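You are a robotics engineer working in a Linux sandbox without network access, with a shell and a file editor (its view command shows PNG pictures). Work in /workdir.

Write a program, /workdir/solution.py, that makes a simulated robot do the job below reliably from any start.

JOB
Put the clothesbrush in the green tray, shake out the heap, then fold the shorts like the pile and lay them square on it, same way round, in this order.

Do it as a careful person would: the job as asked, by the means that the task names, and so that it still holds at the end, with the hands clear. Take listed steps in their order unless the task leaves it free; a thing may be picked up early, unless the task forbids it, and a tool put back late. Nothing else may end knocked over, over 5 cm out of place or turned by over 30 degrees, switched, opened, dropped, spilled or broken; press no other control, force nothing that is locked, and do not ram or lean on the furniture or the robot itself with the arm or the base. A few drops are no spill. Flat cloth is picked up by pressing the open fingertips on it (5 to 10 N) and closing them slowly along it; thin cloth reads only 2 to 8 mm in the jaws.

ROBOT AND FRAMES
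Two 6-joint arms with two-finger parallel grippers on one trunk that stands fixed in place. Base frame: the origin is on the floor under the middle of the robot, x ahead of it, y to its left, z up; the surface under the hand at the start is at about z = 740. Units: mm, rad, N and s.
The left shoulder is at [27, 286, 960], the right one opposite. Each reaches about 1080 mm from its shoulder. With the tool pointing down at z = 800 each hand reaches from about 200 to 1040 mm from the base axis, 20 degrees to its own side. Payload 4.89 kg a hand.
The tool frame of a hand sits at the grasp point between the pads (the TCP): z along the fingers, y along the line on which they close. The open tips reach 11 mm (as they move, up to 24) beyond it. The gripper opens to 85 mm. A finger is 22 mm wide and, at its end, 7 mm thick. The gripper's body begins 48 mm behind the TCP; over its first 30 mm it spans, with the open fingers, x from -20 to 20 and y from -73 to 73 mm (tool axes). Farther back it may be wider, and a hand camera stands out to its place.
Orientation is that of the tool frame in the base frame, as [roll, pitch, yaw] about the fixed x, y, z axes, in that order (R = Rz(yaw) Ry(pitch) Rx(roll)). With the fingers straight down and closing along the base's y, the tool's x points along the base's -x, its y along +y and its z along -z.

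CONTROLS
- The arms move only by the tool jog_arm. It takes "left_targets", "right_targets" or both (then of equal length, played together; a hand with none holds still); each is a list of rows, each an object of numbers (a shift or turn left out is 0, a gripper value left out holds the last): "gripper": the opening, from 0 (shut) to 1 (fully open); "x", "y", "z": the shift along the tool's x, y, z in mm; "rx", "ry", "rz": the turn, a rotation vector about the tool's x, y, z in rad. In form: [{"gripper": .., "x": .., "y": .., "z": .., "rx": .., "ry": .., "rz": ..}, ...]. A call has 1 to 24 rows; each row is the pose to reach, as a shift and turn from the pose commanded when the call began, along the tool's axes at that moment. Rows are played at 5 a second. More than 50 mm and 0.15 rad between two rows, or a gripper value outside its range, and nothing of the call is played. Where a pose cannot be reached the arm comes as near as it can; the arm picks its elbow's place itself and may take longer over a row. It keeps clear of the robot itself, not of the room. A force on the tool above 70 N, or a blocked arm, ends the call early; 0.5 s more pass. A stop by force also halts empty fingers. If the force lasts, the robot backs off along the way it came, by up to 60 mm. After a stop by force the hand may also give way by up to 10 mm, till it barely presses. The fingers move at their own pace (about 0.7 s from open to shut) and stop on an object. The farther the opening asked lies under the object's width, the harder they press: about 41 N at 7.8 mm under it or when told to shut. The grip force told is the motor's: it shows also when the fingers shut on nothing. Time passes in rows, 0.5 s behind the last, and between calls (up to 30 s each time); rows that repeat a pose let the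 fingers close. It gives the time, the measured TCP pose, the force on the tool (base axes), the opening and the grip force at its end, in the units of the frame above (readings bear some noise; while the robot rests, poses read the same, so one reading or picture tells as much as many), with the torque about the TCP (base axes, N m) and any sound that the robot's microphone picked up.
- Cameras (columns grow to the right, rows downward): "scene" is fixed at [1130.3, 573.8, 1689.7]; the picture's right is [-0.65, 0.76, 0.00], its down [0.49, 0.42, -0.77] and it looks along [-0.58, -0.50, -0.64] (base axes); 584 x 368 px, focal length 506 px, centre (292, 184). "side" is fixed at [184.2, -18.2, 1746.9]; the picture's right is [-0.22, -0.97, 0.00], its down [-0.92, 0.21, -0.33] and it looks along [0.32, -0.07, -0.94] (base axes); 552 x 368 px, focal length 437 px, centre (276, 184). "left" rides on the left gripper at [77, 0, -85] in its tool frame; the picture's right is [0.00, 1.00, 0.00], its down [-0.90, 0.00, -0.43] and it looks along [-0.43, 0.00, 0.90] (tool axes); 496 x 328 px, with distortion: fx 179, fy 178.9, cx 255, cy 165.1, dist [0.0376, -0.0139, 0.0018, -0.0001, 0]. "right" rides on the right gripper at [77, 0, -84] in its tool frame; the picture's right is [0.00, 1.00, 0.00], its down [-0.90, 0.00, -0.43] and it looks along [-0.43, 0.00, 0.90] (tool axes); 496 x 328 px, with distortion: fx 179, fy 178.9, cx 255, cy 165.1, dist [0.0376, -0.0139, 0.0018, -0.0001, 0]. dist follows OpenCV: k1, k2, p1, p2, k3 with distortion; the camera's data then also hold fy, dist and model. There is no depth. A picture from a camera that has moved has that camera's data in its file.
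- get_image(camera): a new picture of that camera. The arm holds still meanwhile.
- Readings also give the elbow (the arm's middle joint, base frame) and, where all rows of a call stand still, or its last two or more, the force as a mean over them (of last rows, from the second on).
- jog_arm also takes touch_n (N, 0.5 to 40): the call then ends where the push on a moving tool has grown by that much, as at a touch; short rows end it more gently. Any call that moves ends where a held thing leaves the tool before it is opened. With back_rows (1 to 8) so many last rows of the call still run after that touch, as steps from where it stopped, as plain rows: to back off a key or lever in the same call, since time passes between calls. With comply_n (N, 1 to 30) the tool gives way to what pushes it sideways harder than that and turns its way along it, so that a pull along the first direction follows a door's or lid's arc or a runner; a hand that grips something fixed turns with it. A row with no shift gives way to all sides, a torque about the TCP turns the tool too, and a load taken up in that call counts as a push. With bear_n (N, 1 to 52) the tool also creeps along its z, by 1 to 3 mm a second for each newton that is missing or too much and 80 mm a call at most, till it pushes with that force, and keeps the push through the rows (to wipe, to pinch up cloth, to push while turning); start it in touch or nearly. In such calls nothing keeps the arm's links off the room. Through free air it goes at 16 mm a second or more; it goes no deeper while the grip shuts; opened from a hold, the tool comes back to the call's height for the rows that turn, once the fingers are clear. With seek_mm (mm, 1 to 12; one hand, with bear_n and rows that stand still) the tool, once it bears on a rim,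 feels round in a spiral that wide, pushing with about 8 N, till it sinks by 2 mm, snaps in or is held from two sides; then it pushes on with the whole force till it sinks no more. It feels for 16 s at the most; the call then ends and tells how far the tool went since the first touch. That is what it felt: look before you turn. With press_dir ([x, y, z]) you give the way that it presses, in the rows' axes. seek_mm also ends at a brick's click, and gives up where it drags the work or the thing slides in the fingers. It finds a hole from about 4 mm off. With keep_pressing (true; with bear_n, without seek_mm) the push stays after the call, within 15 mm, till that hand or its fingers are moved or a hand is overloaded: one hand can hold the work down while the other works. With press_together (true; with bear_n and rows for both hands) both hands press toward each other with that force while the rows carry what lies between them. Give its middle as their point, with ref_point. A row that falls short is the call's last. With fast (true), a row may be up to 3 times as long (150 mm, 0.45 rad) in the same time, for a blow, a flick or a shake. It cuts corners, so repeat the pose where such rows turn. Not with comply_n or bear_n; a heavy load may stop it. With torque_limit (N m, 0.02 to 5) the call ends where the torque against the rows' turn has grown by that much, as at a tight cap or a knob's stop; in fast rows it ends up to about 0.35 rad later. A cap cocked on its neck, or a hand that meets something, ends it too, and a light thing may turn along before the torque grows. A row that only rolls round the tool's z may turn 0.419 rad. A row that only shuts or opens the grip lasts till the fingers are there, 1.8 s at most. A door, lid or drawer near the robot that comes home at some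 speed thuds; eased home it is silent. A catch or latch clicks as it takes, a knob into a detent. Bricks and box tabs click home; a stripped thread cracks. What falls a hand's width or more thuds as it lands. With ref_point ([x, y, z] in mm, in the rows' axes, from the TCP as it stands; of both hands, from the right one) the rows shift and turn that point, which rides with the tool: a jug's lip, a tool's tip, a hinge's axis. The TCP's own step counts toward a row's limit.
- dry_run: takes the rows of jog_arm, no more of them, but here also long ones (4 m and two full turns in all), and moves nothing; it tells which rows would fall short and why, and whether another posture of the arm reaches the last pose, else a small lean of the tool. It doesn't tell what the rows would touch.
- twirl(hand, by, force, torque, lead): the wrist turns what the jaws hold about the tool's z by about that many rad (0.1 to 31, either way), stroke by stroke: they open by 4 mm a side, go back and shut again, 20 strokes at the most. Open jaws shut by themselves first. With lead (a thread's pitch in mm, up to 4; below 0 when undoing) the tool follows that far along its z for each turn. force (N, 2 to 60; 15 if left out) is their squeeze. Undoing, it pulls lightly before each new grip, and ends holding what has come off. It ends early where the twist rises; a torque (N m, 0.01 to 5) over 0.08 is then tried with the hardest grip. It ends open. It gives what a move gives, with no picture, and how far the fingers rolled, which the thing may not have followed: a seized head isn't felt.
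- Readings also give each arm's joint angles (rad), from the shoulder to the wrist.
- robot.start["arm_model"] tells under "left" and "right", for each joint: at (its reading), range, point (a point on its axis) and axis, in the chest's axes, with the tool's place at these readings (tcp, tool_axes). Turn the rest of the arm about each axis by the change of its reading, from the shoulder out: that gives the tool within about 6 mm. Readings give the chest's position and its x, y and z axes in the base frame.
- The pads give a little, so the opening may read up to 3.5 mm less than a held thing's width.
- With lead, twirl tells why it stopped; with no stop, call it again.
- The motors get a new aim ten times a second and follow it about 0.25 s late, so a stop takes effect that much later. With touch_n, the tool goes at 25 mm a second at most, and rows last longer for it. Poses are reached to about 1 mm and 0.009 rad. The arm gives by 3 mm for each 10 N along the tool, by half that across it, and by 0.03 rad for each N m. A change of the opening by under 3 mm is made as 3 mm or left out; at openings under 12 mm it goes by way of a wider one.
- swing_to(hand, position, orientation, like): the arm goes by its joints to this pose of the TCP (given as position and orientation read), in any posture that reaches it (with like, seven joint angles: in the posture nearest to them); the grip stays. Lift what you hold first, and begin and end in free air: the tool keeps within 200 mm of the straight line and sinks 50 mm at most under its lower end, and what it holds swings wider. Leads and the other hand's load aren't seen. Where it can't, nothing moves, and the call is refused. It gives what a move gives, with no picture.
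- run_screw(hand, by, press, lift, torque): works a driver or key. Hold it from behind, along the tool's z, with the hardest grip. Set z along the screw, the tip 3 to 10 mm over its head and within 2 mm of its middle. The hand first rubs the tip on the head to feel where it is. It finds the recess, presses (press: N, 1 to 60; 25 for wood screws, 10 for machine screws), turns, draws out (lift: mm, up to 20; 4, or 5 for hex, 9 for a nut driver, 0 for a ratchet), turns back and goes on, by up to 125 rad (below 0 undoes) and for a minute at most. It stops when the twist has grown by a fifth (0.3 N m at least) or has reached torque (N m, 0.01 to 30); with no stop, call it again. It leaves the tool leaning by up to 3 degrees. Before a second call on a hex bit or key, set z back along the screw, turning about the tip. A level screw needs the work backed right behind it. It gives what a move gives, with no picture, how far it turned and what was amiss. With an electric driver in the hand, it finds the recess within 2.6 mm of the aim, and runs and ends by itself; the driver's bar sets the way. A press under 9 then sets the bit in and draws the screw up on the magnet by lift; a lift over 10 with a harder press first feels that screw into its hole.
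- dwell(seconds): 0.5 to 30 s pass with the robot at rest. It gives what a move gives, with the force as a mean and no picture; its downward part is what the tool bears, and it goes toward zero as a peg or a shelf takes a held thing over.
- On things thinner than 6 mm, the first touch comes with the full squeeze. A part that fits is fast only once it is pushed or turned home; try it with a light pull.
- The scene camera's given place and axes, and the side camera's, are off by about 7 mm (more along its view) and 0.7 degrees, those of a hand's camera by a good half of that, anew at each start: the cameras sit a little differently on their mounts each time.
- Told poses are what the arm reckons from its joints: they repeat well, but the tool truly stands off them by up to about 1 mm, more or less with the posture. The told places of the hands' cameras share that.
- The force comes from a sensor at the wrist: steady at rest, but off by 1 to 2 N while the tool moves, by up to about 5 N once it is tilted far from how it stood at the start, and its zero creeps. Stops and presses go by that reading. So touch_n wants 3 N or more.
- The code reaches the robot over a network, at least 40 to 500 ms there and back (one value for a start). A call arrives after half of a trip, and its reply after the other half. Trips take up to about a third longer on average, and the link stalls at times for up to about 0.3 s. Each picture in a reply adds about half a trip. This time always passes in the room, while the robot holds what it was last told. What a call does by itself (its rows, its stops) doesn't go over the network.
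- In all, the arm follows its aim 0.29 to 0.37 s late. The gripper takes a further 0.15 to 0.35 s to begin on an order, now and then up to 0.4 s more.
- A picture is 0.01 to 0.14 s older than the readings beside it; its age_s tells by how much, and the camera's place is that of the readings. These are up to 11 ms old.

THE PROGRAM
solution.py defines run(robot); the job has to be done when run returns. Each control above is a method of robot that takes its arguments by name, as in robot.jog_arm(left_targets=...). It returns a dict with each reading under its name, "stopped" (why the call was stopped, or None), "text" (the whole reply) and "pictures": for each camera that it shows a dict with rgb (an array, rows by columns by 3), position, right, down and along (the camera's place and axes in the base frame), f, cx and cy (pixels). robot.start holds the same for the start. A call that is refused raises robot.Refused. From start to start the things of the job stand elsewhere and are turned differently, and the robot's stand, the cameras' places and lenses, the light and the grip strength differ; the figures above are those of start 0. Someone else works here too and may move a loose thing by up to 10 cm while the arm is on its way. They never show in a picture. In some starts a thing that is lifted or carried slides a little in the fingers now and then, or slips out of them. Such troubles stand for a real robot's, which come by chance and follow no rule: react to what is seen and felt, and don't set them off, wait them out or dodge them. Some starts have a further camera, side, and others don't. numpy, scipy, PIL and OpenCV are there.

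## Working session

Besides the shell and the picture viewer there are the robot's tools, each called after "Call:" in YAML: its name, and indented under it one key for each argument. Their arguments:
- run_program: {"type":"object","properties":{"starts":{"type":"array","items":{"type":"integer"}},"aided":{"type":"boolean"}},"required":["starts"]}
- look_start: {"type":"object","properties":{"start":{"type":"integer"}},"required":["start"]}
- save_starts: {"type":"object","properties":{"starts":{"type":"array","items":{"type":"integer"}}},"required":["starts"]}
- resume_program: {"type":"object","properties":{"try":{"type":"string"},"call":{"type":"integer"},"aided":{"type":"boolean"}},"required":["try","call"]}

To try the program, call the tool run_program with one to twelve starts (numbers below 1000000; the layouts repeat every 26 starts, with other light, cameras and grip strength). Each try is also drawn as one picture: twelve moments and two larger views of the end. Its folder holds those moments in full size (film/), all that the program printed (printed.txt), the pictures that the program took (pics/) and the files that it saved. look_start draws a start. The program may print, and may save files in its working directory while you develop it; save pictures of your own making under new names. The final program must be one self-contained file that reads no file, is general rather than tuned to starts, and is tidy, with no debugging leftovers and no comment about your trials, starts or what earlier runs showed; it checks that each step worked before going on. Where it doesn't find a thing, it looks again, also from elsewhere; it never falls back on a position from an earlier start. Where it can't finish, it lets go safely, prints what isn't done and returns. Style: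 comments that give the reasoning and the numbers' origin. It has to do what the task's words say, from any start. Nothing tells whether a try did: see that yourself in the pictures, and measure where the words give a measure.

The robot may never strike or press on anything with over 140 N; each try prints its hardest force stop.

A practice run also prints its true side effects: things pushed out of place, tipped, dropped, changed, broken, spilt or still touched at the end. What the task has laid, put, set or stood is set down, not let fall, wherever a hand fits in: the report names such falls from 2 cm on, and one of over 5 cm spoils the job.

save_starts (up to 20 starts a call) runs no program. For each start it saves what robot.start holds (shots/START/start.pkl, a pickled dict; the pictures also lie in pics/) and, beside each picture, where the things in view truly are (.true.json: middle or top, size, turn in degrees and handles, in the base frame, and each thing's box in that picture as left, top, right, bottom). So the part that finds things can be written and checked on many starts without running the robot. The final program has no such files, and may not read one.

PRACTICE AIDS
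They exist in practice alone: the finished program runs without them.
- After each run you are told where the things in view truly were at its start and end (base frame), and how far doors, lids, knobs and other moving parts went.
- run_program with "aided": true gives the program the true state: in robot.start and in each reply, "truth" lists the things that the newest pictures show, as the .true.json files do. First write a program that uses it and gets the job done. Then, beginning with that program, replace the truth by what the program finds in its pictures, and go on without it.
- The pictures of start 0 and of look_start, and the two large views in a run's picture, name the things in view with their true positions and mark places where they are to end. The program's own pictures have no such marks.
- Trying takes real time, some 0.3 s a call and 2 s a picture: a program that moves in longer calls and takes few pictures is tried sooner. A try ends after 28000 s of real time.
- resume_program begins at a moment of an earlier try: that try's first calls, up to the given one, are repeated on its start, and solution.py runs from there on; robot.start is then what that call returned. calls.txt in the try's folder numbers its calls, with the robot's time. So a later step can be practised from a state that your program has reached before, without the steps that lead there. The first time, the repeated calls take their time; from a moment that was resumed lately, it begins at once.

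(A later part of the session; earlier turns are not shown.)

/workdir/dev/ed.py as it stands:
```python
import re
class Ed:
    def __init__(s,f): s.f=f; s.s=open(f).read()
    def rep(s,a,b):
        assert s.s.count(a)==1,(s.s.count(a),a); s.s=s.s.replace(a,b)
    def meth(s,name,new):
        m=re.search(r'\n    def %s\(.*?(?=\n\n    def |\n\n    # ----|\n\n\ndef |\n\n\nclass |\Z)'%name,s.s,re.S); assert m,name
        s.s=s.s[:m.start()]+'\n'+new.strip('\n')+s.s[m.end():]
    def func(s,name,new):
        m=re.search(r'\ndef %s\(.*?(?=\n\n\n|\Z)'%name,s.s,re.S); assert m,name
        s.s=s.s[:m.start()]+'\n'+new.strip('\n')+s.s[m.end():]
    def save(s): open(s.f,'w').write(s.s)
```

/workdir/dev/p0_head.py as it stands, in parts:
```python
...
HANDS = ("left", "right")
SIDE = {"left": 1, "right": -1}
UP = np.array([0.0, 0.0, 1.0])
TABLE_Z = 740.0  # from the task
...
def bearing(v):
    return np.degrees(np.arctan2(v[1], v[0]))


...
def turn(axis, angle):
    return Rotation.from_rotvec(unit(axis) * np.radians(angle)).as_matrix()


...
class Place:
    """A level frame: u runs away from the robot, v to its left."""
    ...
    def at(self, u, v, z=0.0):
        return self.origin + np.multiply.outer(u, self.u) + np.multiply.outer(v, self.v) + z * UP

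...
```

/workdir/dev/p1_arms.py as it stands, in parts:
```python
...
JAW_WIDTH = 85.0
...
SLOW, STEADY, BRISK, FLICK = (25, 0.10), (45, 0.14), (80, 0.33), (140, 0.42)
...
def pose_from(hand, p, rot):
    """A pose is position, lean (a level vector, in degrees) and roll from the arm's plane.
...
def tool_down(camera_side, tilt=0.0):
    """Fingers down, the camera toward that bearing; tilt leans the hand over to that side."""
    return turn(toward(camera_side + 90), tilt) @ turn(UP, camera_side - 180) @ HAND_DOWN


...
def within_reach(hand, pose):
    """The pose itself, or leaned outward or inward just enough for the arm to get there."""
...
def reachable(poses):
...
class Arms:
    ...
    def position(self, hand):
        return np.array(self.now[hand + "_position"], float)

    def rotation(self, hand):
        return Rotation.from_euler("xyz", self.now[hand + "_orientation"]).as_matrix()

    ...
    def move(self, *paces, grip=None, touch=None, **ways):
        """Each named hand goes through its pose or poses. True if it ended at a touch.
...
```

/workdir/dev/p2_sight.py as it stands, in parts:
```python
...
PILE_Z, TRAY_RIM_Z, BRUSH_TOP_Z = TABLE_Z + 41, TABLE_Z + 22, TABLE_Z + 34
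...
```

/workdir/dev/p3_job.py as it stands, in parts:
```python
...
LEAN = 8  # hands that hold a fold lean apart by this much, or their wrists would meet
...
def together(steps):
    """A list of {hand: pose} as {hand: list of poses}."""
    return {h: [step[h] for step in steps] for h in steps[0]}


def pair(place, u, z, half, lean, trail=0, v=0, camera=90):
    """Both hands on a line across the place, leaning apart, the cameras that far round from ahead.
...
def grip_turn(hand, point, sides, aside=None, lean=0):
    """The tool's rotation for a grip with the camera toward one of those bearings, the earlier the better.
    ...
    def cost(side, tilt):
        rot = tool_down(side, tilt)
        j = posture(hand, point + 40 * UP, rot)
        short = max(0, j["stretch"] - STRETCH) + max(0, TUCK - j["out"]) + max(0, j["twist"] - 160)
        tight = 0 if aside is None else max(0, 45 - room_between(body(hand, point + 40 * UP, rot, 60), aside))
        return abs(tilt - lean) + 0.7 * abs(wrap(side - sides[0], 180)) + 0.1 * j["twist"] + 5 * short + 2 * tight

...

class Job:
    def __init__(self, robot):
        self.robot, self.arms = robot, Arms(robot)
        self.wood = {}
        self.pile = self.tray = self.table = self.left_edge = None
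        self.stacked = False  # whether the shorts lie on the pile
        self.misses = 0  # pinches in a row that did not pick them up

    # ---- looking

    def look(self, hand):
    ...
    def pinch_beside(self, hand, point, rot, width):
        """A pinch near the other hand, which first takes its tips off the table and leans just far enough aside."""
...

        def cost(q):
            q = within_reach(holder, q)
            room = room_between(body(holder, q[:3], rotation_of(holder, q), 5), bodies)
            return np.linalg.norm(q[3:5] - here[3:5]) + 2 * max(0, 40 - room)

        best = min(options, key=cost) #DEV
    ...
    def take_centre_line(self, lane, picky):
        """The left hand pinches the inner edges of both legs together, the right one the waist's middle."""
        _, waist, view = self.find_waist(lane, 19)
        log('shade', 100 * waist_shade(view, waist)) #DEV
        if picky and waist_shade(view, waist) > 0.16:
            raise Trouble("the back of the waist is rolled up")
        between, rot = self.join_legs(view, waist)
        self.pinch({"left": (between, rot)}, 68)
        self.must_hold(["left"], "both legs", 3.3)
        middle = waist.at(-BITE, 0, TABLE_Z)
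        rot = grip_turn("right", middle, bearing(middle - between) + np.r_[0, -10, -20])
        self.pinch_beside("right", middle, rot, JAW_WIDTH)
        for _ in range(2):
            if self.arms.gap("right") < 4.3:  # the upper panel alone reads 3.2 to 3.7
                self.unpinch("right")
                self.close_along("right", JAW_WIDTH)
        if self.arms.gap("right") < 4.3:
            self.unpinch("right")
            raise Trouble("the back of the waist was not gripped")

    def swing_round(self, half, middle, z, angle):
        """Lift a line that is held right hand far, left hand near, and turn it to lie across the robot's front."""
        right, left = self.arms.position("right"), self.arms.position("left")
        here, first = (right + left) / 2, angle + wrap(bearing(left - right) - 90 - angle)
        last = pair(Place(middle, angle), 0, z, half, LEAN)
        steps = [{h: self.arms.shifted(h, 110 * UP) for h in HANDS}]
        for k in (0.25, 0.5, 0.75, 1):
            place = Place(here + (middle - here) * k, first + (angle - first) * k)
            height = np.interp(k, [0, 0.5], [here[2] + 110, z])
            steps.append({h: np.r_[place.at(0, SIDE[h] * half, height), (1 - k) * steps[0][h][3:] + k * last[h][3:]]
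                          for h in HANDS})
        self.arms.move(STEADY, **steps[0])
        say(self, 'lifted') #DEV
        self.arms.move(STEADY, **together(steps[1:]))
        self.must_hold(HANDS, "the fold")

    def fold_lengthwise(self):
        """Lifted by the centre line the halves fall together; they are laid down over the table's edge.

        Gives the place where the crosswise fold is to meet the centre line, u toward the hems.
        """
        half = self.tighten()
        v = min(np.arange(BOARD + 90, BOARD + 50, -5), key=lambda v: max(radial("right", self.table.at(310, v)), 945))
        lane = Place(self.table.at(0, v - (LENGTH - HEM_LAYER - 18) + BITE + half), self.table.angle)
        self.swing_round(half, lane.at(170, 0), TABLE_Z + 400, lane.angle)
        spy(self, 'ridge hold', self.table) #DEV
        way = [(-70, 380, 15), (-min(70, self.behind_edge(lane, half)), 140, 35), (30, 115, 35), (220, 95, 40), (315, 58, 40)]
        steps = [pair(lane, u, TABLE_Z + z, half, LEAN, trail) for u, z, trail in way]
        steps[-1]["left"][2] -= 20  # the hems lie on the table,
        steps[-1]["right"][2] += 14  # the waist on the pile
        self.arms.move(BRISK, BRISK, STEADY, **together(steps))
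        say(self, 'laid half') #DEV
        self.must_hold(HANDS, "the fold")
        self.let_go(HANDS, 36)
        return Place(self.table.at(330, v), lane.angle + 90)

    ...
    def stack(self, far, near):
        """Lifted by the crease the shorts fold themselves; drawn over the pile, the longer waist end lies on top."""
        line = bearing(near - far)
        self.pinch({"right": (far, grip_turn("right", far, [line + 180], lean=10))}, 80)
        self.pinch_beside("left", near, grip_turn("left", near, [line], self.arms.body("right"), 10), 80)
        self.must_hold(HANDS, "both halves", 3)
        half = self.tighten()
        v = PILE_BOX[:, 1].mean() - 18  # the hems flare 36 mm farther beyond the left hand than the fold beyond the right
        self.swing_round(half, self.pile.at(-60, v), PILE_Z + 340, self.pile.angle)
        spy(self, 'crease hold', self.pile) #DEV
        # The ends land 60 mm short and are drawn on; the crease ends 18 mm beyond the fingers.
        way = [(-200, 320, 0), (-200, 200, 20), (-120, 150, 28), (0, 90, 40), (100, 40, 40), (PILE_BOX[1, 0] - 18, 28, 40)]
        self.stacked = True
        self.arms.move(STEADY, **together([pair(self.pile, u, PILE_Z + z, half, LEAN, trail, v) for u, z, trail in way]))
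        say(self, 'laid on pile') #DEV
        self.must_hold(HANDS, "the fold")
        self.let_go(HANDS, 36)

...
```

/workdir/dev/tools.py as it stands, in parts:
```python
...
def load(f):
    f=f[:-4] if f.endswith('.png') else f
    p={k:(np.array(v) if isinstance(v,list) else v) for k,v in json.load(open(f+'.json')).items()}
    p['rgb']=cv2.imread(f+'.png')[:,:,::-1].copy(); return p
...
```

```bash
cd /workdir/dev; cat build.sh final.sh d_dev.py d_var.py fake.py fake_eyes.py ev.sh lg.sh fin.py pick.py
```

```text
#!/bin/bash
# dev build
cd /workdir/dev
(cat p0_head.py p1_arms.py p2_sight.py p3_job.py d_dev.py d_var.py; echo "def variant(r): return 0") > ../solution.py
python3 -m py_compile ../solution.py
#!/bin/bash
cd /workdir/dev
cat p0_head.py p1_arms.py p2_sight.py p3_job.py | grep -v '#DEV$' > ../solution.py
python3 -m py_compile ../solution.py; python3 -m pyflakes ../solution.py 2>/dev/null; wc -l ../solution.py

import time
LOG=open('log.txt','w'); T0=time.time(); LAST={}; VAR={}
def log(*a):
    print(*[np.round(x,2 if abs(x).max()<=1 else 0).tolist() if isinstance(x,np.ndarray) else round(float(x),2) if isinstance(x,(float,np.floating)) else x for x in a],file=LOG,flush=True)
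def say(job,m):
    n=job.arms.now; log(m,'t=%.0f wall=%.0f'%(n['t'],time.time()-T0),*[(h[0],[round(x) for x in n[h+'_position']],n[h+'_contact_force'],n[h+'_finger_gap']) for h in HANDS])
def truth(job,name='blue work shorts',place=None):
    T=LAST.get('truth') or []
    for t in T if isinstance(T,list) else T['things']:
        if t['name']==name:
            if 'own_corners' not in t: log('   TRUE',name,t['centre'],t['yaw']); return True
            C=np.array(t['own_corners']+[t['neck']])
            if place: C=np.c_[place.local(C),C[:,2]]
            log('   TRUE',C,'open',t['lies_open'],'top',t['top_z'],*(['X',place.local(np.array(t['corners']))] if place else [])); return True
def spy(job,m,place=None):
    say(job,m)
    for c in ('scene','side'):
        if c in job.robot.start['pictures'] or c=='scene':
            job.robot.get_image(camera=c)
            if truth(job,place=place): break
class Tap:
    def __init__(s,r): s.r=r; s.start=r.start; s.Refused=r.Refused
    def get_image(s,**k):
        r=s.r.get_image(**k); LAST['truth']=r.get('truth'); return r
    def jog_arm(s,**k):
        r=s.r.jog_arm(**k)
        for l in r['text'].split('\n'):
            if 'out of reach' in l: log('!!',l[:220])
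        if 'bear_n' in k and VAR.get('text'): log(r['text'][:900])
        if r['stopped']: log('stopped:',r['stopped'][:110])
        return r
    def __getattr__(s,n): return getattr(s.r,n)
def start_dev(job):
    job.robot=job.arms.robot=Tap(job.robot); k=variant(job.robot)
    VAR.update(variants(k),k=k); log('variant',k)
def low(job):
    T=LAST.get('truth') or []
    for t in T if isinstance(T,list) else T['things']:
        if 'own_corners' in t:
            C=np.array(t['own_corners']); i=C[:,2].argmin(); return 'true %d %s'%(i,C[i].tolist())
def restore(job,line):
    import re
    x=[float(v) for v in re.findall(r'-?\d+\.?\d*',line)]
    job.pile=Place(x[0:2],x[3]); job.table=Place(x[5:7],x[8]); job.left_edge=x[9]; job.strip=(175+job.left_edge)/2
FOLDINGS=4
def variants(k): return {}
_run=run
def run(robot):
    try: _run(robot)
    except Exception:
        import traceback
        log(traceback.format_exc())
"""Kinematic stand-in for the robot: draws flat polygons, to catch crashes and reach/clearance faults offline."""
import sys,pickle,json,glob,traceback,os
from stats import truth as true_of
os.makedirs('/tmp/fake',exist_ok=True)
src=open('../solution.py').read()
TR={n:true_of(n) for n in range(26)}
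os.chdir('/tmp/fake'); exec(src)
sys.path.insert(0,'/workdir/dev'); from kin import Chain
class Fake:
    class Refused(Exception): pass
    def __init__(s,n):
        s.start=pickle.load(open(f'/workdir/shots/{n}/start.pkl','rb')); s.now=dict(s.start); s.T=TR[n]; s.minroom=1e9; s.rowsn=0; s.low=1e9
        s.ch={h:Chain(s.start,h) for h in HANDS}; s.q={h:np.array(s.start[h+'_joint angles'])[s.ch[h].idx] for h in HANDS}; s.bad=[]
    def jog_arm(s,**k):
        n=dict(s.now); lim=(150,.45) if k.get('fast') else (50,.15); P={}
        for h in HANDS:
            if h+'_targets' not in k: continue
            p=np.array(n[h+'_position']); R=Rotation.from_euler('xyz',n[h+'_orientation']).as_matrix(); last=(np.zeros(3),Rotation.identity()); P[h]=[]
            assert 1<=len(k[h+'_targets'])<=24
            for r in k[h+'_targets']:
                d=np.array([r.get(c,0) for c in 'xyz']); w=Rotation.from_rotvec([r.get('r'+c,0) for c in 'xyz'])
                if np.linalg.norm(d-last[0])>lim[0] or (last[1].inv()*w).magnitude()>lim[1]: s.bad.append(('ROW',h,np.linalg.norm(d-last[0]).round(),round((last[1].inv()*w).magnitude(),2),(p+R@d).round()))
                last=d,w
                if 'gripper' in r: n[h+'_finger_gap']=max(85*r['gripper'],5)
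                s.q[h],e=s.ch[h].ik(p+R@d,R@w.as_matrix(),s.q[h])
                if e>.01: s.bad.append(('IK',h,(p+R@d).round(),np.degrees(s.q[h]).round(),round(e,3),[f.name for f in traceback.extract_stack()[-6:-3]]))
                P[h].append(body(h,p+R@d,R@w.as_matrix(),n[h+'_finger_gap']))
            n[h+'_position']=(p+R@d-(8*UP if 'bear_n' in k else 0)).tolist(); n[h+'_orientation']=Rotation.from_matrix(R@w.as_matrix()).as_euler('xyz').tolist()
            m=len(k[h+'_targets'])
        A=Arms(s); A.now=s.now
        for i in range(m):
            b=[P[h][i] if h in P else A.body(h) for h in HANDS]; r=room_between(*b)
            if r<s.minroom: s.minroom=r; s.where=[x[-1,:3].round() for x in b]
        n['t']+=.2*m+.8; n['stopped']=None; n['text']=''; s.now=n; return n
    def get_image(s,camera): return {'pictures':{camera:None}}
if __name__=='__main__':
  exec(open('/workdir/dev/fake_eyes.py').read())
  for n in map(int,sys.argv[1:]) if len(sys.argv)>1 else range(26):
    r=Fake(n); CUR['r']=r; CUR['n']=n; CUR['k']=0
    variant=lambda r:n
    try: run(r); e=''
    except Exception as x: e=traceback.format_exc().split('\n'); e=[l.strip()[-60:] for l in e if ', in ' in l][2:]+e[-2:]
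    print(n,'t=%.0f room=%.0f'%(r.now['t'],r.minroom),r.where,r.bad[:3],e)
CUR={}
X0={0:(300,400),1:(300,500),2:(450,350),3:(300,450),4:(350,350),5:(400,400),6:(400,500),7:(450,550),8:(300,550),9:(450,500),10:(450,350),11:(350,450),12:(300,400),13:(400,400),14:(300,350),15:(400,550),16:(400,350),17:(450,500),19:(300,400),20:(450,400),21:(350,450),22:(350,400),23:(400,400),24:(300,350),25:(300,500)}
HALF = np.array([(0, 0), (275, 0), (475, 30), (475, 300), (275, 272), (200, 265), (100, 225), (45, 195), (0, 195)], float) - (275, 0)
Job.look=lambda s,h:None
def find(views,kind,outline,z,near,*a):
    T=CUR['r'].T; t=T.get({'cloth':'folded blue shorts','tray':'green tray','brush':'clothesbrush'}[kind],{'centre':[860,-300],'yaw':130})
    if kind=='brush' and a[0]==150: t=dict(T.get('green tray',{'centre':[860,-300],'yaw':130})); t['yaw']-=90
    return Place(t['centre'],t['yaw']-(0 if kind=='brush' else 90)),.8
contrast=lambda *a:1
judge_stack=lambda *a:(np.zeros(4),0)
Job.leg_gap=lambda s,view,p:(p.at(0,0,TABLE_Z),5 if s.arms.position('left')[2]<900 else 40)
Job.must_hold=lambda *a:None
def find_table(views,pile):
    if CUR['n']==18: return Place(pile.at(-180,0),42),520.
    x,y=X0[CUR['n']]; return Place([x,pile.origin[1]],0),y-pile.origin[1]
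def cloth_patch(views,near,radius,z,allowed):
    import inspect; f=inspect.stack()[1]; job=f.frame.f_locals['self']; L=f.frame.f_locals
    def poly(place,o):
        g=place.at(*np.mgrid[-700:700:3,-700:700:3],z); return g[inside(np.array(o,float),place.local(g))]
    if f.function=='heap_tip': return poly(Place(job.strip(300),job.table.angle),[(-150,-100),(100,-100),(170,0),(100,100),(-150,100)])
    if f.function=='find_waist': return poly(L['near'],[(0,-187),(0,187),(-45,187),(-300,295),(-300,-295),(-45,-187)])
    return poly(L['near'],HALF)

def lowest_tip(views,place,depths,heights):
    if len(depths)>1: CUR['k']+=1
    rng=np.random.default_rng(CUR['n']*10+CUR['k']); k=CUR['k']-(len(depths)>1)
    return np.r_[HIGH[:2]+rng.uniform(-70,70,2),HIGH[2]-(rng.uniform(330,700) if k==0 else 710)]
_grip=Arms.grip
def grip(s,hands,w):
    _grip(s,hands,w)
    if w==25: s.now['right_finger_gap']=40
Arms.grip=grip
def log(*a):
    if os.environ.get('V') and isinstance(a[0],str) and a[0].startswith(os.environ['V']): print('  ',a[0],a[1:3] if not a[0].startswith('hem') else '')
    if isinstance(a[0],str) and a[0].startswith('Traceback'): print([l.split(', in ')[1] for l in a[0].split('\n') if ', in ' in l][2:],a[0].split('\n')[-2])
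    if isinstance(a[0],str) and a[0].startswith('TROUBLE'):
        import traceback; print('  ',a[:2],[l.split(', in ')[1] for l in traceback.format_exc().split('\n') if ', in ' in l][1:])
Job.caught=lambda *a:False
waist_shade=lambda *a: 0
held_middle=lambda *a: 0

if os.environ.get('G'):
    _gt=grip_turn
    def grip_turn(hand,point,sides,*a,**k):
        import inspect; r=_gt(hand,point,sides,*a,**k); f=inspect.stack()[1].function
        if f in os.environ['G']: print('  ',f,hand,np.round(point),'side',round(wrap(bearing(r[:,0])-sides[0])),'tilt',round(-np.degrees(np.arcsin(r[2,0]))))
        return r
#!/bin/bash
# ev.sh RUN : compact event line per start
python3 - $1 <<'P'
import sys,re,glob
for d in sorted(glob.glob('/workdir/runs/%s_start*'%sys.argv[1]),key=lambda d:int(d.split('start')[-1])):
    o=d.split('start')[-1]+':'
    for l in open(d+'/log.txt'):
        g=re.findall(r'\], ([\d.]+)\)',l); t=re.search(r' t=(\d+)',l); t=t[1] if t else ''
        if l.startswith('took'): o+=' T'+g[l[5]=='r']
        elif l.startswith('pinched'): o+=' '+l[8]+g[l[8]=='r']
        elif l.startswith('span'): o+='/%.0f'%float(l.split()[1])
        elif l.startswith('stretched'): o+=' h'+l.split()[1]
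        elif l.startswith('tight'): o+=' t'+l.split()[1]
        elif l.startswith('waist ['): o+=' w%.0f'%float(l.split('width')[1].split()[0])
        elif re.match('hem hold|waist hold|ridge hold|crease hold',l): o+=' '+l[0].upper()
        elif re.match('TROUBLE|END|STACK|Traceback',l): o+=' ['+re.sub(r' wall=.*|; the comm.* one|\.0\b','',l.strip()).replace('TROUBLE','!')[:90]+']'
    print(o)
P
#!/bin/bash
# lg.sh RUN pattern starts...
r=$1; p=$2; shift; shift
for s in "$@"; do echo "== $s"; grep -E "$p" /workdir/runs/${r}_start$s/log.txt | sed -e 's/\.0\b//g' -e "s/[(),']//g" -e 's/  */ /g' -e 's/ wall=[0-9]*//' -E -e 's/\] \[[-0-9. ]*\] ([0-9.]+)/] \1/g' | cut -c1-170; done
import sys,re,glob,numpy as np
# true final outline against the true pile (from the dev log)
for d in sorted(glob.glob('../runs/%s_start*'%sys.argv[1]),key=lambda d:int(d.split('start')[-1])):
    L=open(d+'/log.txt').read().split('\n')
    for i,l in enumerate(L):
        if l.startswith('pile again') and L[i+1].startswith('   TRUE folded'): t=[float(a) for a in re.findall(r'-?\d+\.?\d*',L[i+1])]
        if l.startswith('pile again'):
            n=[float(a) for a in re.findall(r'-?\d+\.?\d*',l)]
            if n[4]>.7 or np.hypot(n[0]-p[0],n[1]-p[1])>20: p=n
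        if l.startswith('STACK') and 'TRUE' in L[i+1]:
            A,B=[np.array(eval(x)) for x in re.findall(r'\[\[.*?\]\]',L[i+1])]; P=np.r_[A[:,:2],B]
            R=lambda a:np.array([[np.cos(np.radians(a)),np.sin(np.radians(a))],[-np.sin(np.radians(a)),np.cos(np.radians(a))]])
            W=P@R(p[3])+p[:2]; Q=(W-t[:2])@R(t[3]-90).T
            over=np.r_[-139-Q[:,0].min(),-158.5-Q[:,1].min(),Q[:,0].max()-139,Q[:,1].max()-158.5]
            print(d.split('start')[-1],'true over',over.round().astype(int),'size',(np.ptp(Q,axis=0)-[278,317]).round().astype(int),'seen',re.search(r'\[.*?\]',l)[0].replace('.0',''),'top',re.search(r'top (\d+)',L[i+1])[1],'neck',Q[4].round(), L[i+2][:30])
import sys,os,glob,re
from tools import *
# pick.py RUN starts which : pictures that follow scene pictures. which = letters of H,W,R,C ; shows scene (s) and/or next hand picture
run,starts,which=sys.argv[1:4]; show=os.environ.get('S','n'); H=int(os.environ.get('H',250)); ims=[]
for s in starts.split(','):
    s,_,only=s.partition(':')
    d=f'../runs/{run}_start{s}/'; fs=[f for f in sorted(glob.glob(d+'pics/*.png')) if '/000_' not in f]
    ev=[l[0].upper() for l in open(d+'log.txt') if re.match('hem hold|waist hold|ridge hold|crease hold|STACK',l)]
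    sc=[i for i,f in enumerate(fs) if 'scene' in f]; n=0
    for e,i in zip(ev,sc):
        if e not in which: continue
        n+=1
        if only and str(n) not in only: continue
        nxt=[f for f in fs[i+1:] if 'scene' not in f and 'side' not in f][:1] if e!='S' else [fs[i-1]]
        for f in ([fs[i]] if 's' in show else [])+(nxt if 'n' in show or 'o' in show else []):
            im=cv2.imread(f)
            if 'o' in show and 'scene' not in f:
                p=load(f); R=float(os.environ.get('R',330)); al=p['along']-.42*p['down']; c=p['position']+al*(745-p['position'][2])/al[2]
                im=og(p,float(os.environ.get('Z',750)),c[0]-R,c[0]+R,c[1]-R,c[1]+R,2*R/H)
            elif 'scene' not in f and 'c' in show: im=im[:230,70:430]
            im=np.uint8(255*(im/255.)**.8); cv2.putText(im,f's{s} {e}{n} '+os.path.basename(f)[:3],(5,im.shape[0]-8),0,.55,(0,0,255),2); ims.append(im)
sheet(ims,int(os.environ.get('C',5)),'../v/a.png',h=H)
```

```bash
cd /workdir/dev; python3 - <<'P'
from ed import *
e=Ed('p3_job.py')
e.rep('''        def cost(q):
            q = within_reach(holder, q)
''','''        def cost(q):
            if not reachable({holder: q}):
                return np.inf
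            q = within_reach(holder, q)
''')
e.rep('''grip_turn("right", far, [line + 180], lean=10)''','''grip_turn("right", far, line + np.r_[180, 170, 190, 160, 200], lean=10)''')
e.save()
P
./build.sh; V="make room" G=stack timeout 500 python3 fake.py 18 7 17 | cut -c1-300 | head -30
```

```text
   make room (array([ 0.  ,  0.  ,  2.  ,  5.  , -8.66,  0.  ]), np.float64(19.95774520382048))
   stack right [617. 202. 743.] side 20 tilt 10
   stack left [452.  53. 743.] side 0 tilt 40
   make room (array([ 0.,  0.,  4.,  0., 20.,  0.]), np.float64(66.4603847217098))
   ('TROUBLE the arms would meet near [444.  41. 943.] [662. 161. 946.]', 't=182 wall=5') ['fold_shorts', 'stack', 'swing_round', 'move', 'path']
   make room (array([ 0.  ,  0.  ,  2.  ,  5.  , -8.66,  0.  ]), np.float64(19.95774520382048))
   stack right [617. 202. 743.] side 20 tilt 10
   stack left [452.  53. 743.] side 0 tilt 40
   make room (array([ 0.,  0.,  4.,  0., 20.,  0.]), np.float64(66.4603847217098))
   ('TROUBLE the arms would meet near [444.  41. 943.] [662. 161. 946.]', 't=332 wall=8') ['fold_shorts', 'stack', 'swing_round', 'move', 'path']
   make room (array([ 0.  ,  0.  ,  2.  ,  5.  , -8.66,  0.  ]), np.float64(19.95774520382048))
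   stack right [617. 202. 743.] side 20 tilt 10
   stack left [452.  53. 743.] side 0 tilt 40
   make room (array([ 0.,  0.,  4.,  0., 20.,  0.]), np.float64(66.4603847217098))
   ('TROUBLE the arms would meet near [444.  41. 943.] [662. 161. 946.]', 't=481 wall=12') ['fold_shorts', 'stack', 'swing_round', 'move', 'path']
   make room (array([ 0.  ,  0.  ,  2.  ,  5.  , -8.66,  0.  ]), np.float64(19.95774520382048))
   stack right [617. 202. 743.] side 20 tilt 10
   stack left [452.  53. 743.] side 0 tilt 40
   make room (array([ 0.,  0.,  4.,  0., 20.,  0.]), np.float64(66.4603847217098))
   ('TROUBLE the arms would meet near [444.  41. 943.] [662. 161. 946.]', 't=630 wall=16') ['fold_shorts', 'stack', 'swing_round', 'move', 'path']
Not done: the shorts do not lie neatly folded on the pile (the arms would meet near [444.  41. 943.] [662. 161. 946.]).
18 t=647 room=22 [array([434.,  14., 764.]), array([666., 102., 893.])] [] 
   make room (array([0., 0., 0., 0., 0., 0.]), np.float64(0.0))
   stack right [760. 238. 743.] side 0 tilt -20
   stack left [538. 238. 743.] side 0 tilt 25
   make room (array([  0.,   0.,   2., -10.,   0.,   0.]), np.float64(6.968836325510819))
Done.
7 t=200 room=53 [array([541., 282., 846.]), array([762., 232., 768.])] [] 
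   make room (array([0., 0., 0., 0., 0., 0.]), np.float64(0.0))
   stack right [760. 200. 743.] side 0 tilt -10
```

```bash
cd /workdir/dev; ls ../runs/043_start70/ ; ./lg.sh 043 'half|make room|pinched|tight|lifted|crease hold|laid on|STACK|TROUBLE|TRUE' 70 | tail -50; python3 -c "
import pickle
s=pickle.load(open('/workdir/shots/18/start.pkl','rb'))
for j in s['arm_model']['right']['joints'] if 'joints' in s['arm_model']['right'] else [s['arm_model']['right']]: print(j)
" | cut -c1-600
```

```text
calls.txt
film
film.png
log.txt
pics
printed.txt
solution.py
pinched right t=563 l [432 58 775] 80.4 r [598 198 769] 5.5
pinched left t=570 l [432 58 769] 7.2 r [598 198 769] 4.8
tight 2 t=573 l [427 54 778] 7.2 r [602 202 776] 4.8
lifted t=575 l [427 55 887] 7.2 r [602 201 885] 4.8
crease hold t=579 l [587 -48 1122] 6.8 r [734 -221 1120] 4.3
 TRUE [[-40 132 937] [-76 143 937] [-50 -10 839] [-83 19 864] [-86 -158 864]] open 0.08 top 1133 X [[21 -100] [-45 140] [-86 134] [-82 -165]]
laid on pile t=583 l [726 70 812] 6.8 r [872 -104 817] 5.5
STACK over [10 29 10 -9] rough 11.3 17.05 [9 29 11 -7] [11 37 9 -9]
 TRUE [[-51 136 783] [-51 140 798] [-147 -25 787] [-121 4 798] [-116 -173 801]] open 0.32 top 815 X [[137 115] [-51 140] [-118 -186] [137 -148]]
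TROUBLE the shorts do not lie square on the pile t=593 l [380 470 1180] 84.8 r [602 53 1095] 85.2
pinched left t=612 l [653 -163 810] 2.4 r [381 -470 1179] 85.2
 TRUE folded blue shorts [696 -78 773] 132
 TRUE [[455 545 1257] [473 -69 1235] [398 328 1041] [562 438 885] [514 375 1031]] open 0.23 top 1275 X [[557 444] [455 545] [452 -58] [473 -69]]
 TRUE [[-13 490 748] [43 -47 775] [156 310 745] [389 457 772] [271 372 756]] open 0.45 top 822 X [[255 54] [420 442] [-13 490] [41 -45]]
pinched left t=702 l [543 367 768] 5.2 r [618 86 776] 53.2
pinched right t=706 l [543 367 768] 4.3 r [611 109 770] 1.9
TROUBLE inner the right hand does not hold the waists corner
 TRUE [[-13 490 748] [82 -69 782] [156 310 745] [387 442 779] [271 375 757]] open 0.45 top 819 X [[257 56] [391 449] [-13 490] [82 -69]]
pinched left t=725 l [546 358 770] 4.8 r [624 84 777] 52.4
pinched right t=728 l [546 358 770] 4.8 r [618 107 770] 3.6
 TRUE [[249 324 910] [356 -44 1054] [128 138 1169] [190 358 1339] [173 230 1217]] open 0.29 top 1341 X [[395 43] [201 364] [111 216] [332 -40]]
 TRUE [[63 339 756] [208 11 792] [362 222 749] [469 427 782] [388 288 756]] open 0.56 top 818 X [[482 76] [488 421] [63 339] [208 11]]
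TROUBLE inner the legs do not lie side by side
 TRUE [[63 339 756] [208 11 792] [362 222 749] [469 427 782] [388 288 756]] open 0.56 top 818 X [[482 76] [488 421] [63 339] [208 11]]
pinched left t=762 l [608 409 768] 4 r [830 165 773] 49.9
pinched right t=766 l [608 409 768] 4 r [815 183 768] 5.2
 TRUE [[102 223 904] [198 -93 1075] [137 127 1218] [195 357 1337] [169 204 1243]] open 0.21 top 1337 X [[254 -65] [225 351] [119 308] [186 -91]]
 TRUE [[60 304 753] [218 -9 783] [383 202 750] [471 424 780] [401 269 756]] open 0.56 top 821 X [[490 54] [465 430] [60 304] [209 -6]]
TROUBLE inner the legs do not lie side by side
TROUBLE the legs do not lie side by side t=787 l [564 126 1214] 85.2 r [378 -469 1178] 85.2
 TRUE [[392 46 753] [725 -63 783] [693 203 750] [597 422 780] [658 263 756]] open 0.56 top 821
pinched left t=812 l [598 385 769] 8.4 r [379 -470 1181] 85.2
 TRUE folded blue shorts [698 -82 773] 132
 TRUE [[451 520 1237] [461 -72 1232] [487 53 817] [498 414 820] [473 236 805]] open 0.19 top 1256 X [[461 -72] [451 529] [451 529] [442 -70]]
 TRUE [[48 529 720] [40 -71 776] [420 30 749] [437 400 751] [436 218 742]] open 0.66 top 806 X [[437 400] [35 522] [2 -51] [420 30]]
pinched left t=904 l [595 345 767] 4 r [814 100 771] 50.4
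pinched right t=907 l [595 345 767] 4 r [800 118 768] 6.8
 TRUE [[89 369 869] [104 -21 873] [230 8 1324] [215 351 1321] [243 171 1271]] open 0.34 top 1337 X [[230 8] [210 355] [5 359] [-6 -12]]
 TRUE [[16 521 733] [16 -22 766] [491 58 749] [486 420 754] [480 237 742]] open 0.89 top 793 X [[491 58] [485 424] [16 521] [16 -22]]
pinched left t=937 l [426 -15 764] 43.2 r [380 -469 1183] 85.2
pinched left t=951 l [429 -16 766] 3.6 r [380 -469 1183] 85.2
make room [0 0 4 -0 -20 0] 20 114.3
pinched right t=963 l [428 -17 773] 3.6 r [707 274 769] 5.5
tight 1 t=966 l [426 -20 784] 3.6 r [710 276 774] 5.2
lifted t=967 l [425 -18 894] 3.6 r [710 275 884] 5.2
 TRUE [[186 477 871] [149 483 872] [148 5 959] [213 26 996] [170 9 1131]] open 0.12 top 1153 X [[223 30] [194 478] [149 483] [139 7]]
laid half t=977 l [471 328 777] 3.6 r [760 40 813] 5.2
half [200 200 202 202 200 202 202 202 204 204 207] slope 1.58 crease -5.8 sides [[6 266] [10 282] [10 288] [11 289]]
 TRUE [[201 282 742] [205 277 759] [-264 174 793] [-246 142 786] [-250 -6 786]] open 0.48 top 803 X [[-242 -15] [201 5] [206 282] [-264 174]]
TROUBLE the halves do not lie on each other t=984 l [494 114 1105] 85.2 r [378 -469 1179] 84.8
{'at': [0.19338, 0.06196, 0.0, 1.79978, 1.85947, 1.5701, 0.19426], 'range': [[-2.96706, 2.96706], [-1.65806, 1.95477], [0.0, 0.0], [0.03491, 2.86234], [-1.15192, 4.76475], [-2.96706, 2.96706], [-3.05433, 3.05433]], 'point': [[60.0, -420.0, 0.0], [33.5, -284.6, 0.0], [33.5, -284.6, 0.0], [84.5, -408.1, 424.2], [453.0, -335.9, 311.7], [428.6, -211.3, 311.7], [526.5, -192.0, 211.5]], 'axis': [[0.0, 0.0, 1.0], [-0.1922, 0.9814, 0.0], [0.0, 0.0, 0.0], [-0.1922, 0.9814, 0.0], [0.1922, -0.9814, 0.0], [-0.9814, -0.1922, 0.0022], [-0.0023, 0.0002, -1.0]], 'slides': [False, False, False, False, False, F
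```

```bash
cd /workdir/dev; grep -n -A22 "def stack" ../runs/043_start70/solution.py; grep -n -A22 "def make_room" ../runs/043_start70/solution.py;  ./lg.sh 043 'half|make room|pinched|tight|lifted|crease hold|laid on|STACK|TROUBLE' 70 | head -24
```

```text
1189:    def stack(self, far, near):
1190-        """Lifted by the crease the shorts fold themselves; drawn over the pile, the longer waist end lies on top."""
1191-        line = bearing(near - far)
1192-        near_rot = grip_turn("left", near, [line], lean=10)
1193-        far_rot = grip_turn("right", far, line + np.r_[180, 170, 160, 150], body("left", near + 40 * UP, near_rot, 80), 10)
1194-        near_rot = grip_turn("left", near, [line], body("right", far + 40 * UP, far_rot, 80), 10)
1195-        self.pinch({"right": (far, far_rot), "left": (near, near_rot)}, 80)
1196-        self.must_hold(HANDS, "both halves", 3)
1197-        half = self.tighten()
1198-        v = PILE_BOX[0, 1] + 5 + EDGE + half  # the waist end of the fold stands out by 5 mm
1199-        self.swing_round(half, self.pile.at(-60, v), PILE_Z + 340, self.pile.angle)
1200-        spy(self, 'crease hold', self.pile) #DEV
1201-        # The ends land 60 mm short and are drawn on; the crease ends 18 mm beyond the fingers.
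1202-        way = [(-200, 320, 0), (-200, 200, 20), (-120, 150, 28), (0, 90, 40), (100, 40, 40), (PILE_BOX[1, 0] - 18, 28, 40)]
1203-        self.stacked = True
1204-        self.arms.move(STEADY, **together([pair(self.pile, u, PILE_Z + z, half, LEAN, trail, v) for u, z, trail in way]))
1205-        say(self, 'laid on pile') #DEV
1206-        self.must_hold(HANDS, "the fold")
1207-        self.let_go(HANDS, 36)
1208-
1209-    def check_stack(self):
1210-        """Each side is judged from straight above it, where the height of the cloth does not matter."""
1211-        (right, rough_right), (left, rough_left) = (
705:    def make_room(self, hand, goal):
706-        """Take the fingertips off the table, and lean the hand just far enough for the other one to get to that pose."""
707-        comer = other(hand)
708-        over = goal + np.r_[0, 0, 110, 0, 0, 0]
709-        way = [within_reach(comer, q) for q in (*np.linspace(self.arms.pose(comer), over, 7)[3:], goal)]
710-        bodies = np.vstack([body(comer, q[:3], rotation_of(comer, q), JAW_WIDTH) for q in way])
711-        options = [self.arms.pose(hand) + np.r_[0, 0, 6 + lean / 5, lean * toward(a)[:2], 0]
712-                   for lean in range(0, 51, 10) for a in range(0, 360 if lean else 1, 30)]
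713-
714-        def cost(q):
715-            q = within_reach(hand, q)
716-            return (np.linalg.norm(q[3:5] - self.arms.pose(hand)[3:5])
717-                    + 2 * max(0, 40 - room_between(body(hand, q[:3], rotation_of(hand, q), 5), bodies)))
718-
719-        best = min(options, key=cost)
720-        log('make room', best - options[0], cost(best), cost(options[0])) #DEV
721-        self.arms.move(SLOW, **{hand: best})
722-
723-    def must_hold(self, hands, what, least=0.8):
724-        """Empty jaws read 0; a layer of this cloth adds about 1.2 mm."""
725-        for hand in hands:
726-            if self.arms.gap(hand) < least:
727-                raise Trouble(f"the {hand} hand does not hold {what}")
== 70
TROUBLE stopped in row 9 right hand: the held thing left the tool; the commanded pose is now the measured one t=23 l [380 470 1180] 85.2 r [957 -61 920] 58.3
TROUBLE the brush does not lie in the tray t=60 l [380 470 1180] 85.2 r [911 -286 979] 85.2
pinched left t=109 l [543 341 773] 2.9 r [380 -469 1179] 85.2
pinched left t=200 l [604 395 767] 7.2 r [833 159 772] 50.4
pinched right t=203 l [604 395 767] 7.2 r [817 176 769] 7.2
TROUBLE inner the waist does not lie open
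pinched left t=238 l [614 400 767] 4 r [842 181 774] 49.9
pinched right t=241 l [614 400 767] 4 r [826 198 769] 4
pinched left t=271 l [416 -17 762] 55.6 r [382 -471 1179] 85.2
pinched left t=288 l [418 -21 766] 5.5 r [382 -471 1179] 85.2
make room [0 0 4 -0 -20 0] 20 111.65
pinched right t=301 l [416 -20 772] 5.2 r [694 268 768] 5.2
tight 1 t=303 l [414 -23 784] 5.2 r [697 270 774] 5.2
lifted t=305 l [413 -22 894] 5.2 r [696 270 883] 4.8
laid half t=313 l [470 329 778] 5.2 r [759 40 815] 5.2
half [189 189 189 191 191 194 196 198 198 202 209] slope 5 crease -21.9 sides [[-0 263] [15 283] [21 292] [23 297]]
pinched right t=333 l [452 44 777] 80.4 r [614 182 768] 4
pinched left t=338 l [453 43 770] 6.8 r [614 182 768] 4
tight 2 t=342 l [446 39 777] 6.8 r [618 186 775] 4
lifted t=343 l [446 40 886] 6.8 r [618 186 884] 4
crease hold t=347 l [589 -51 1122] 6.5 r [733 -222 1122] 3.6
laid on pile t=352 l [729 69 812] 6.8 r [873 -104 815] 4.8
STACK over [0 23 12 -9] rough 14 21.34 [-1 23 13 -19] [1 27 11 -9]
```

View /workdir/runs/043_start70/film.png

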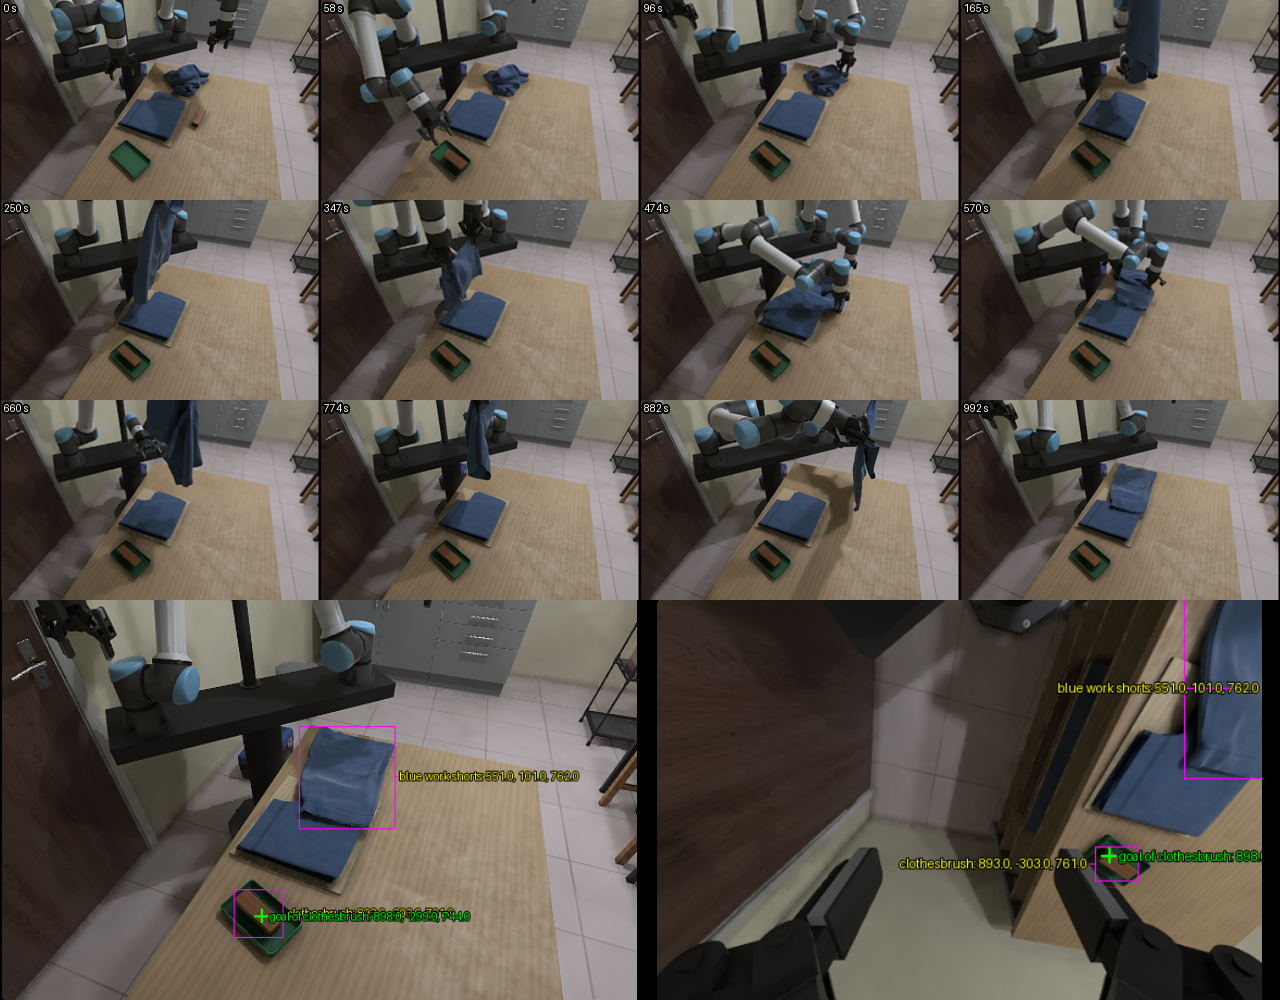

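```bash
cd /workdir/dev; python3 - <<'P'
from ed import *
e=Ed('p3_job.py')
e.func('pair','''def pair(place, u, z, half, lean, trail=0, v=0, cameras=(90, -90)):
    """Both hands on a line across the place, leaning apart, their cameras at those bearings from its u.

    Trail points the fingers back toward the robot, where the cloth lies that they draw along.
    """
    return {h: pose_from(h, place.at(u, v + SIDE[h] * half, z), turn(place.v, trail) @ turn(place.u, -SIDE[h] * lean)
                         @ tool_down(place.angle + camera)) for h, camera in zip(HANDS, cameras)}
''')
s=e.s if hasattr(e,'s') else None
e.save()
P
cat ed.py; grep -n "camera=180" p3_job.py
```

```text
import re
class Ed:
    def __init__(s,f): s.f=f; s.s=open(f).read()
    def rep(s,a,b):
        assert s.s.count(a)==1,(s.s.count(a),a); s.s=s.s.replace(a,b)
    def meth(s,name,new):
        m=re.search(r'\n    def %s\(.*?(?=\n\n    def |\n\n    # ----|\n\n\ndef |\n\n\nclass |\Z)'%name,s.s,re.S); assert m,name
        s.s=s.s[:m.start()]+'\n'+new.strip('\n')+s.s[m.end():]
    def func(s,name,new):
        m=re.search(r'\ndef %s\(.*?(?=\n\n\n|\Z)'%name,s.s,re.S); assert m,name
        s.s=s.s[:m.start()]+'\n'+new.strip('\n')+s.s[m.end():]
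    def save(s): open(s.f,'w').write(s.s)
532:                                                 pair(edge, 200, TABLE_Z + 590, half, 25, v=-60, camera=180)]))
533:        self.arms.move(SLOW, touch=4, **pair(edge, 200, TABLE_Z + 590, 174, 25, v=-60, camera=180))
542:            [pair(place, u, TABLE_Z + z, half, lean, trail, camera=180) for place, u, z, lean, trail in way]))
```

```bash
cd /workdir/dev; python3 - <<'P'
from ed import *
e=Ed('p3_job.py')
e.s=e.s.replace('camera=180','cameras=(180, 180)')
e.rep('''

class Job:''','''

def far_turn(point, outward, lean=0):
    """The right hand's rotation at the far end of a fold: its camera outward, if the wrist turns that far."""
    rot = grip_turn("right", point, [outward], lean=lean)
    return rot if 0 < pose_from("right", point, rot)[5] < 165 else rot @ turn(UP, 180)


class Job:''')
e.rep('''        rot = grip_turn("right", middle, bearing(middle - between) + np.r_[0, -10, -20])
        self.pinch_beside("right", middle, rot, JAW_WIDTH)
''','''        self.pinch_beside("right", middle, far_turn(middle, bearing(middle - between)), JAW_WIDTH)
''')
e.rep('''grip_turn("right", far, line + np.r_[180, 170, 190, 160, 200], lean=10)''','''far_turn(far, line + 180, 10)''')
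e.rep('''    def swing_round(self, half''','''    def cameras(self):
        """Which way the cameras point along the held line: 90 is toward its left end."""
        line = self.arms.position("left") - self.arms.position("right")
        return [90 * np.sign(self.arms.rotation(h)[:, 0] @ line) for h in HANDS]

    def swing_round(self, half''')
e.rep('''last = pair(Place(middle, angle), 0, z, half, LEAN)''','''last = pair(Place(middle, angle), 0, z, half, LEAN, cameras=self.cameras())''')
e.rep('''steps = [pair(lane, u, TABLE_Z + z, half, LEAN, trail) for u, z, trail in way]''','''steps = [pair(lane, u, TABLE_Z + z, half, LEAN, trail, cameras=self.cameras()) for u, z, trail in way]''')
e.rep('''        self.arms.move(STEADY, **together([pair(self.pile, u, PILE_Z + z, half, LEAN, trail, v) for u, z, trail in way]))
''','''        self.arms.move(STEADY, **together(
            [pair(self.pile, u, PILE_Z + z, half, LEAN, trail, v, self.cameras()) for u, z, trail in way]))
''')
e.save()
P
./build.sh; V="make room" G="stack far_turn" timeout 500 python3 fake.py 18 7 17 | cut -c1-300 | head -30
```

```text
   far_turn right [735. 279. 740.] side 0 tilt -15
   make room (array([  0.,   0.,   2.,  -0., -10.,   0.]), np.float64(10.0))
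   far_turn right [617. 202. 743.] side 0 tilt 10
   stack left [452.  53. 743.] side 0 tilt 25
   make room (array([ 0.,  0.,  4.,  0., 20.,  0.]), np.float64(43.52235085958853))
Done.
18 t=199 room=23 [array([433.,  14., 764.]), array([649., 192., 898.])] [] 
   far_turn right [901.  92. 740.] side 0 tilt -40
   make room (array([0., 0., 0., 0., 0., 0.]), np.float64(0.0))
   far_turn right [760. 238. 743.] side 0 tilt -20
   stack left [538. 238. 743.] side 0 tilt 25
   make room (array([  0.,   0.,   2., -10.,   0.,   0.]), np.float64(6.968836325510819))
Done.
7 t=200 room=53 [array([541., 282., 846.]), array([762., 232., 768.])] [] 
   far_turn right [900.  85. 740.] side 0 tilt -30
   make room (array([0., 0., 0., 0., 0., 0.]), np.float64(0.0))
   far_turn right [760. 200. 743.] side 0 tilt -10
   stack left [538. 200. 743.] side 0 tilt 10
   make room (array([  0.  ,   0.  ,   4.  , -17.32, -10.  ,   0.  ]), np.float64(4.01855659153018))
Done.
17 t=198 room=48 [array([539., 244., 845.]), array([761., 194., 770.])] [] 
```

```bash
cd /workdir/dev; (timeout 550 python3 fake.py 0 1 2 3 4 5 6 8 9 10 11 12 | grep -v Done | cut -c1-260 | head -30) > /tmp/f1.txt & (timeout 550 python3 fake.py 13 14 15 16 19 20 21 22 23 24 25 | grep -v Done | cut -c1-260 | head -30) > /tmp/f2.txt; wait; cat /tmp/f1.txt /tmp/f2.txt
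```

```text
0 t=196 room=76 [array([ 725.,   -8., 1664.]), array([ 528.,   63., 1355.])] [] 
1 t=196 room=117 [array([389., 245., 845.]), array([609., 194., 766.])] [] 
2 t=199 room=97 [array([539., 123., 845.]), array([759.,  72., 766.])] [] 
3 t=198 room=91 [array([ 725.,   -8., 1664.]), array([ 528.,   63., 1336.])] [] 
4 t=197 room=73 [array([384.,  36., 885.]), array([814.,  24., 879.])] [] 
5 t=198 room=88 [array([ 725.,   -8., 1664.]), array([ 528.,   63., 1168.])] [] 
6 t=199 room=44 [array([489., 299., 845.]), array([711., 248., 766.])] [] 
8 t=200 room=53 [array([ 216.,  470., 1228.]), array([ 218.,  137., 1233.])] [] 
9 t=198 room=51 [array([540., 253., 845.]), array([761., 203., 768.])] [] 
10 t=198 room=79 [array([ 725.,   -8., 1664.]), array([ 528.,   63., 1264.])] [] 
11 t=196 room=109 [array([439., 202., 845.]), array([659., 152., 766.])] [] 
12 t=197 room=82 [array([ 725.,   -8., 1664.]), array([ 528.,   63., 1278.])] [] 
13 t=197 room=78 [array([ 725.,   -8., 1664.]), array([ 528.,   63., 1257.])] [] 
14 t=197 room=90 [array([334.,  48., 885.]), array([764.,  35., 879.])] [] 
15 t=198 room=49 [array([490., 304., 845.]), array([712., 254., 768.])] [] 
16 t=197 room=76 [array([ 725.,   -8., 1664.]), array([ 528.,   63., 1239.])] [] 
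19 t=197 room=108 [array([389., 155., 845.]), array([609., 104., 766.])] [] 
20 t=198 room=62 [array([539., 187., 845.]), array([760., 136., 766.])] [] 
21 t=197 room=77 [array([ 725.,   -8., 1664.]), array([ 528.,   63., 1217.])] [] 
22 t=197 room=107 [array([439., 185., 845.]), array([659., 134., 766.])] [] 
23 t=199 room=105 [array([489., 196., 845.]), array([709., 145., 766.])] [] 
24 t=196 room=83 [array([ 725.,   -8., 1664.]), array([ 528.,   63., 1282.])] [] 
25 t=197 room=86 [array([ 725.,   -8., 1664.]), array([ 528.,   63., 1342.])] [] 
```

```bash
cd /workdir; ls runs | grep ^043; cat runs/043_start54/printed.txt | cut -c1-1500
```

```text
043_start52
043_start54
043_start58
043_start64
043_start65
043_start66
043_start68
043_start70
043_start72
043_start73
043_start74
043_start75
Done.
```

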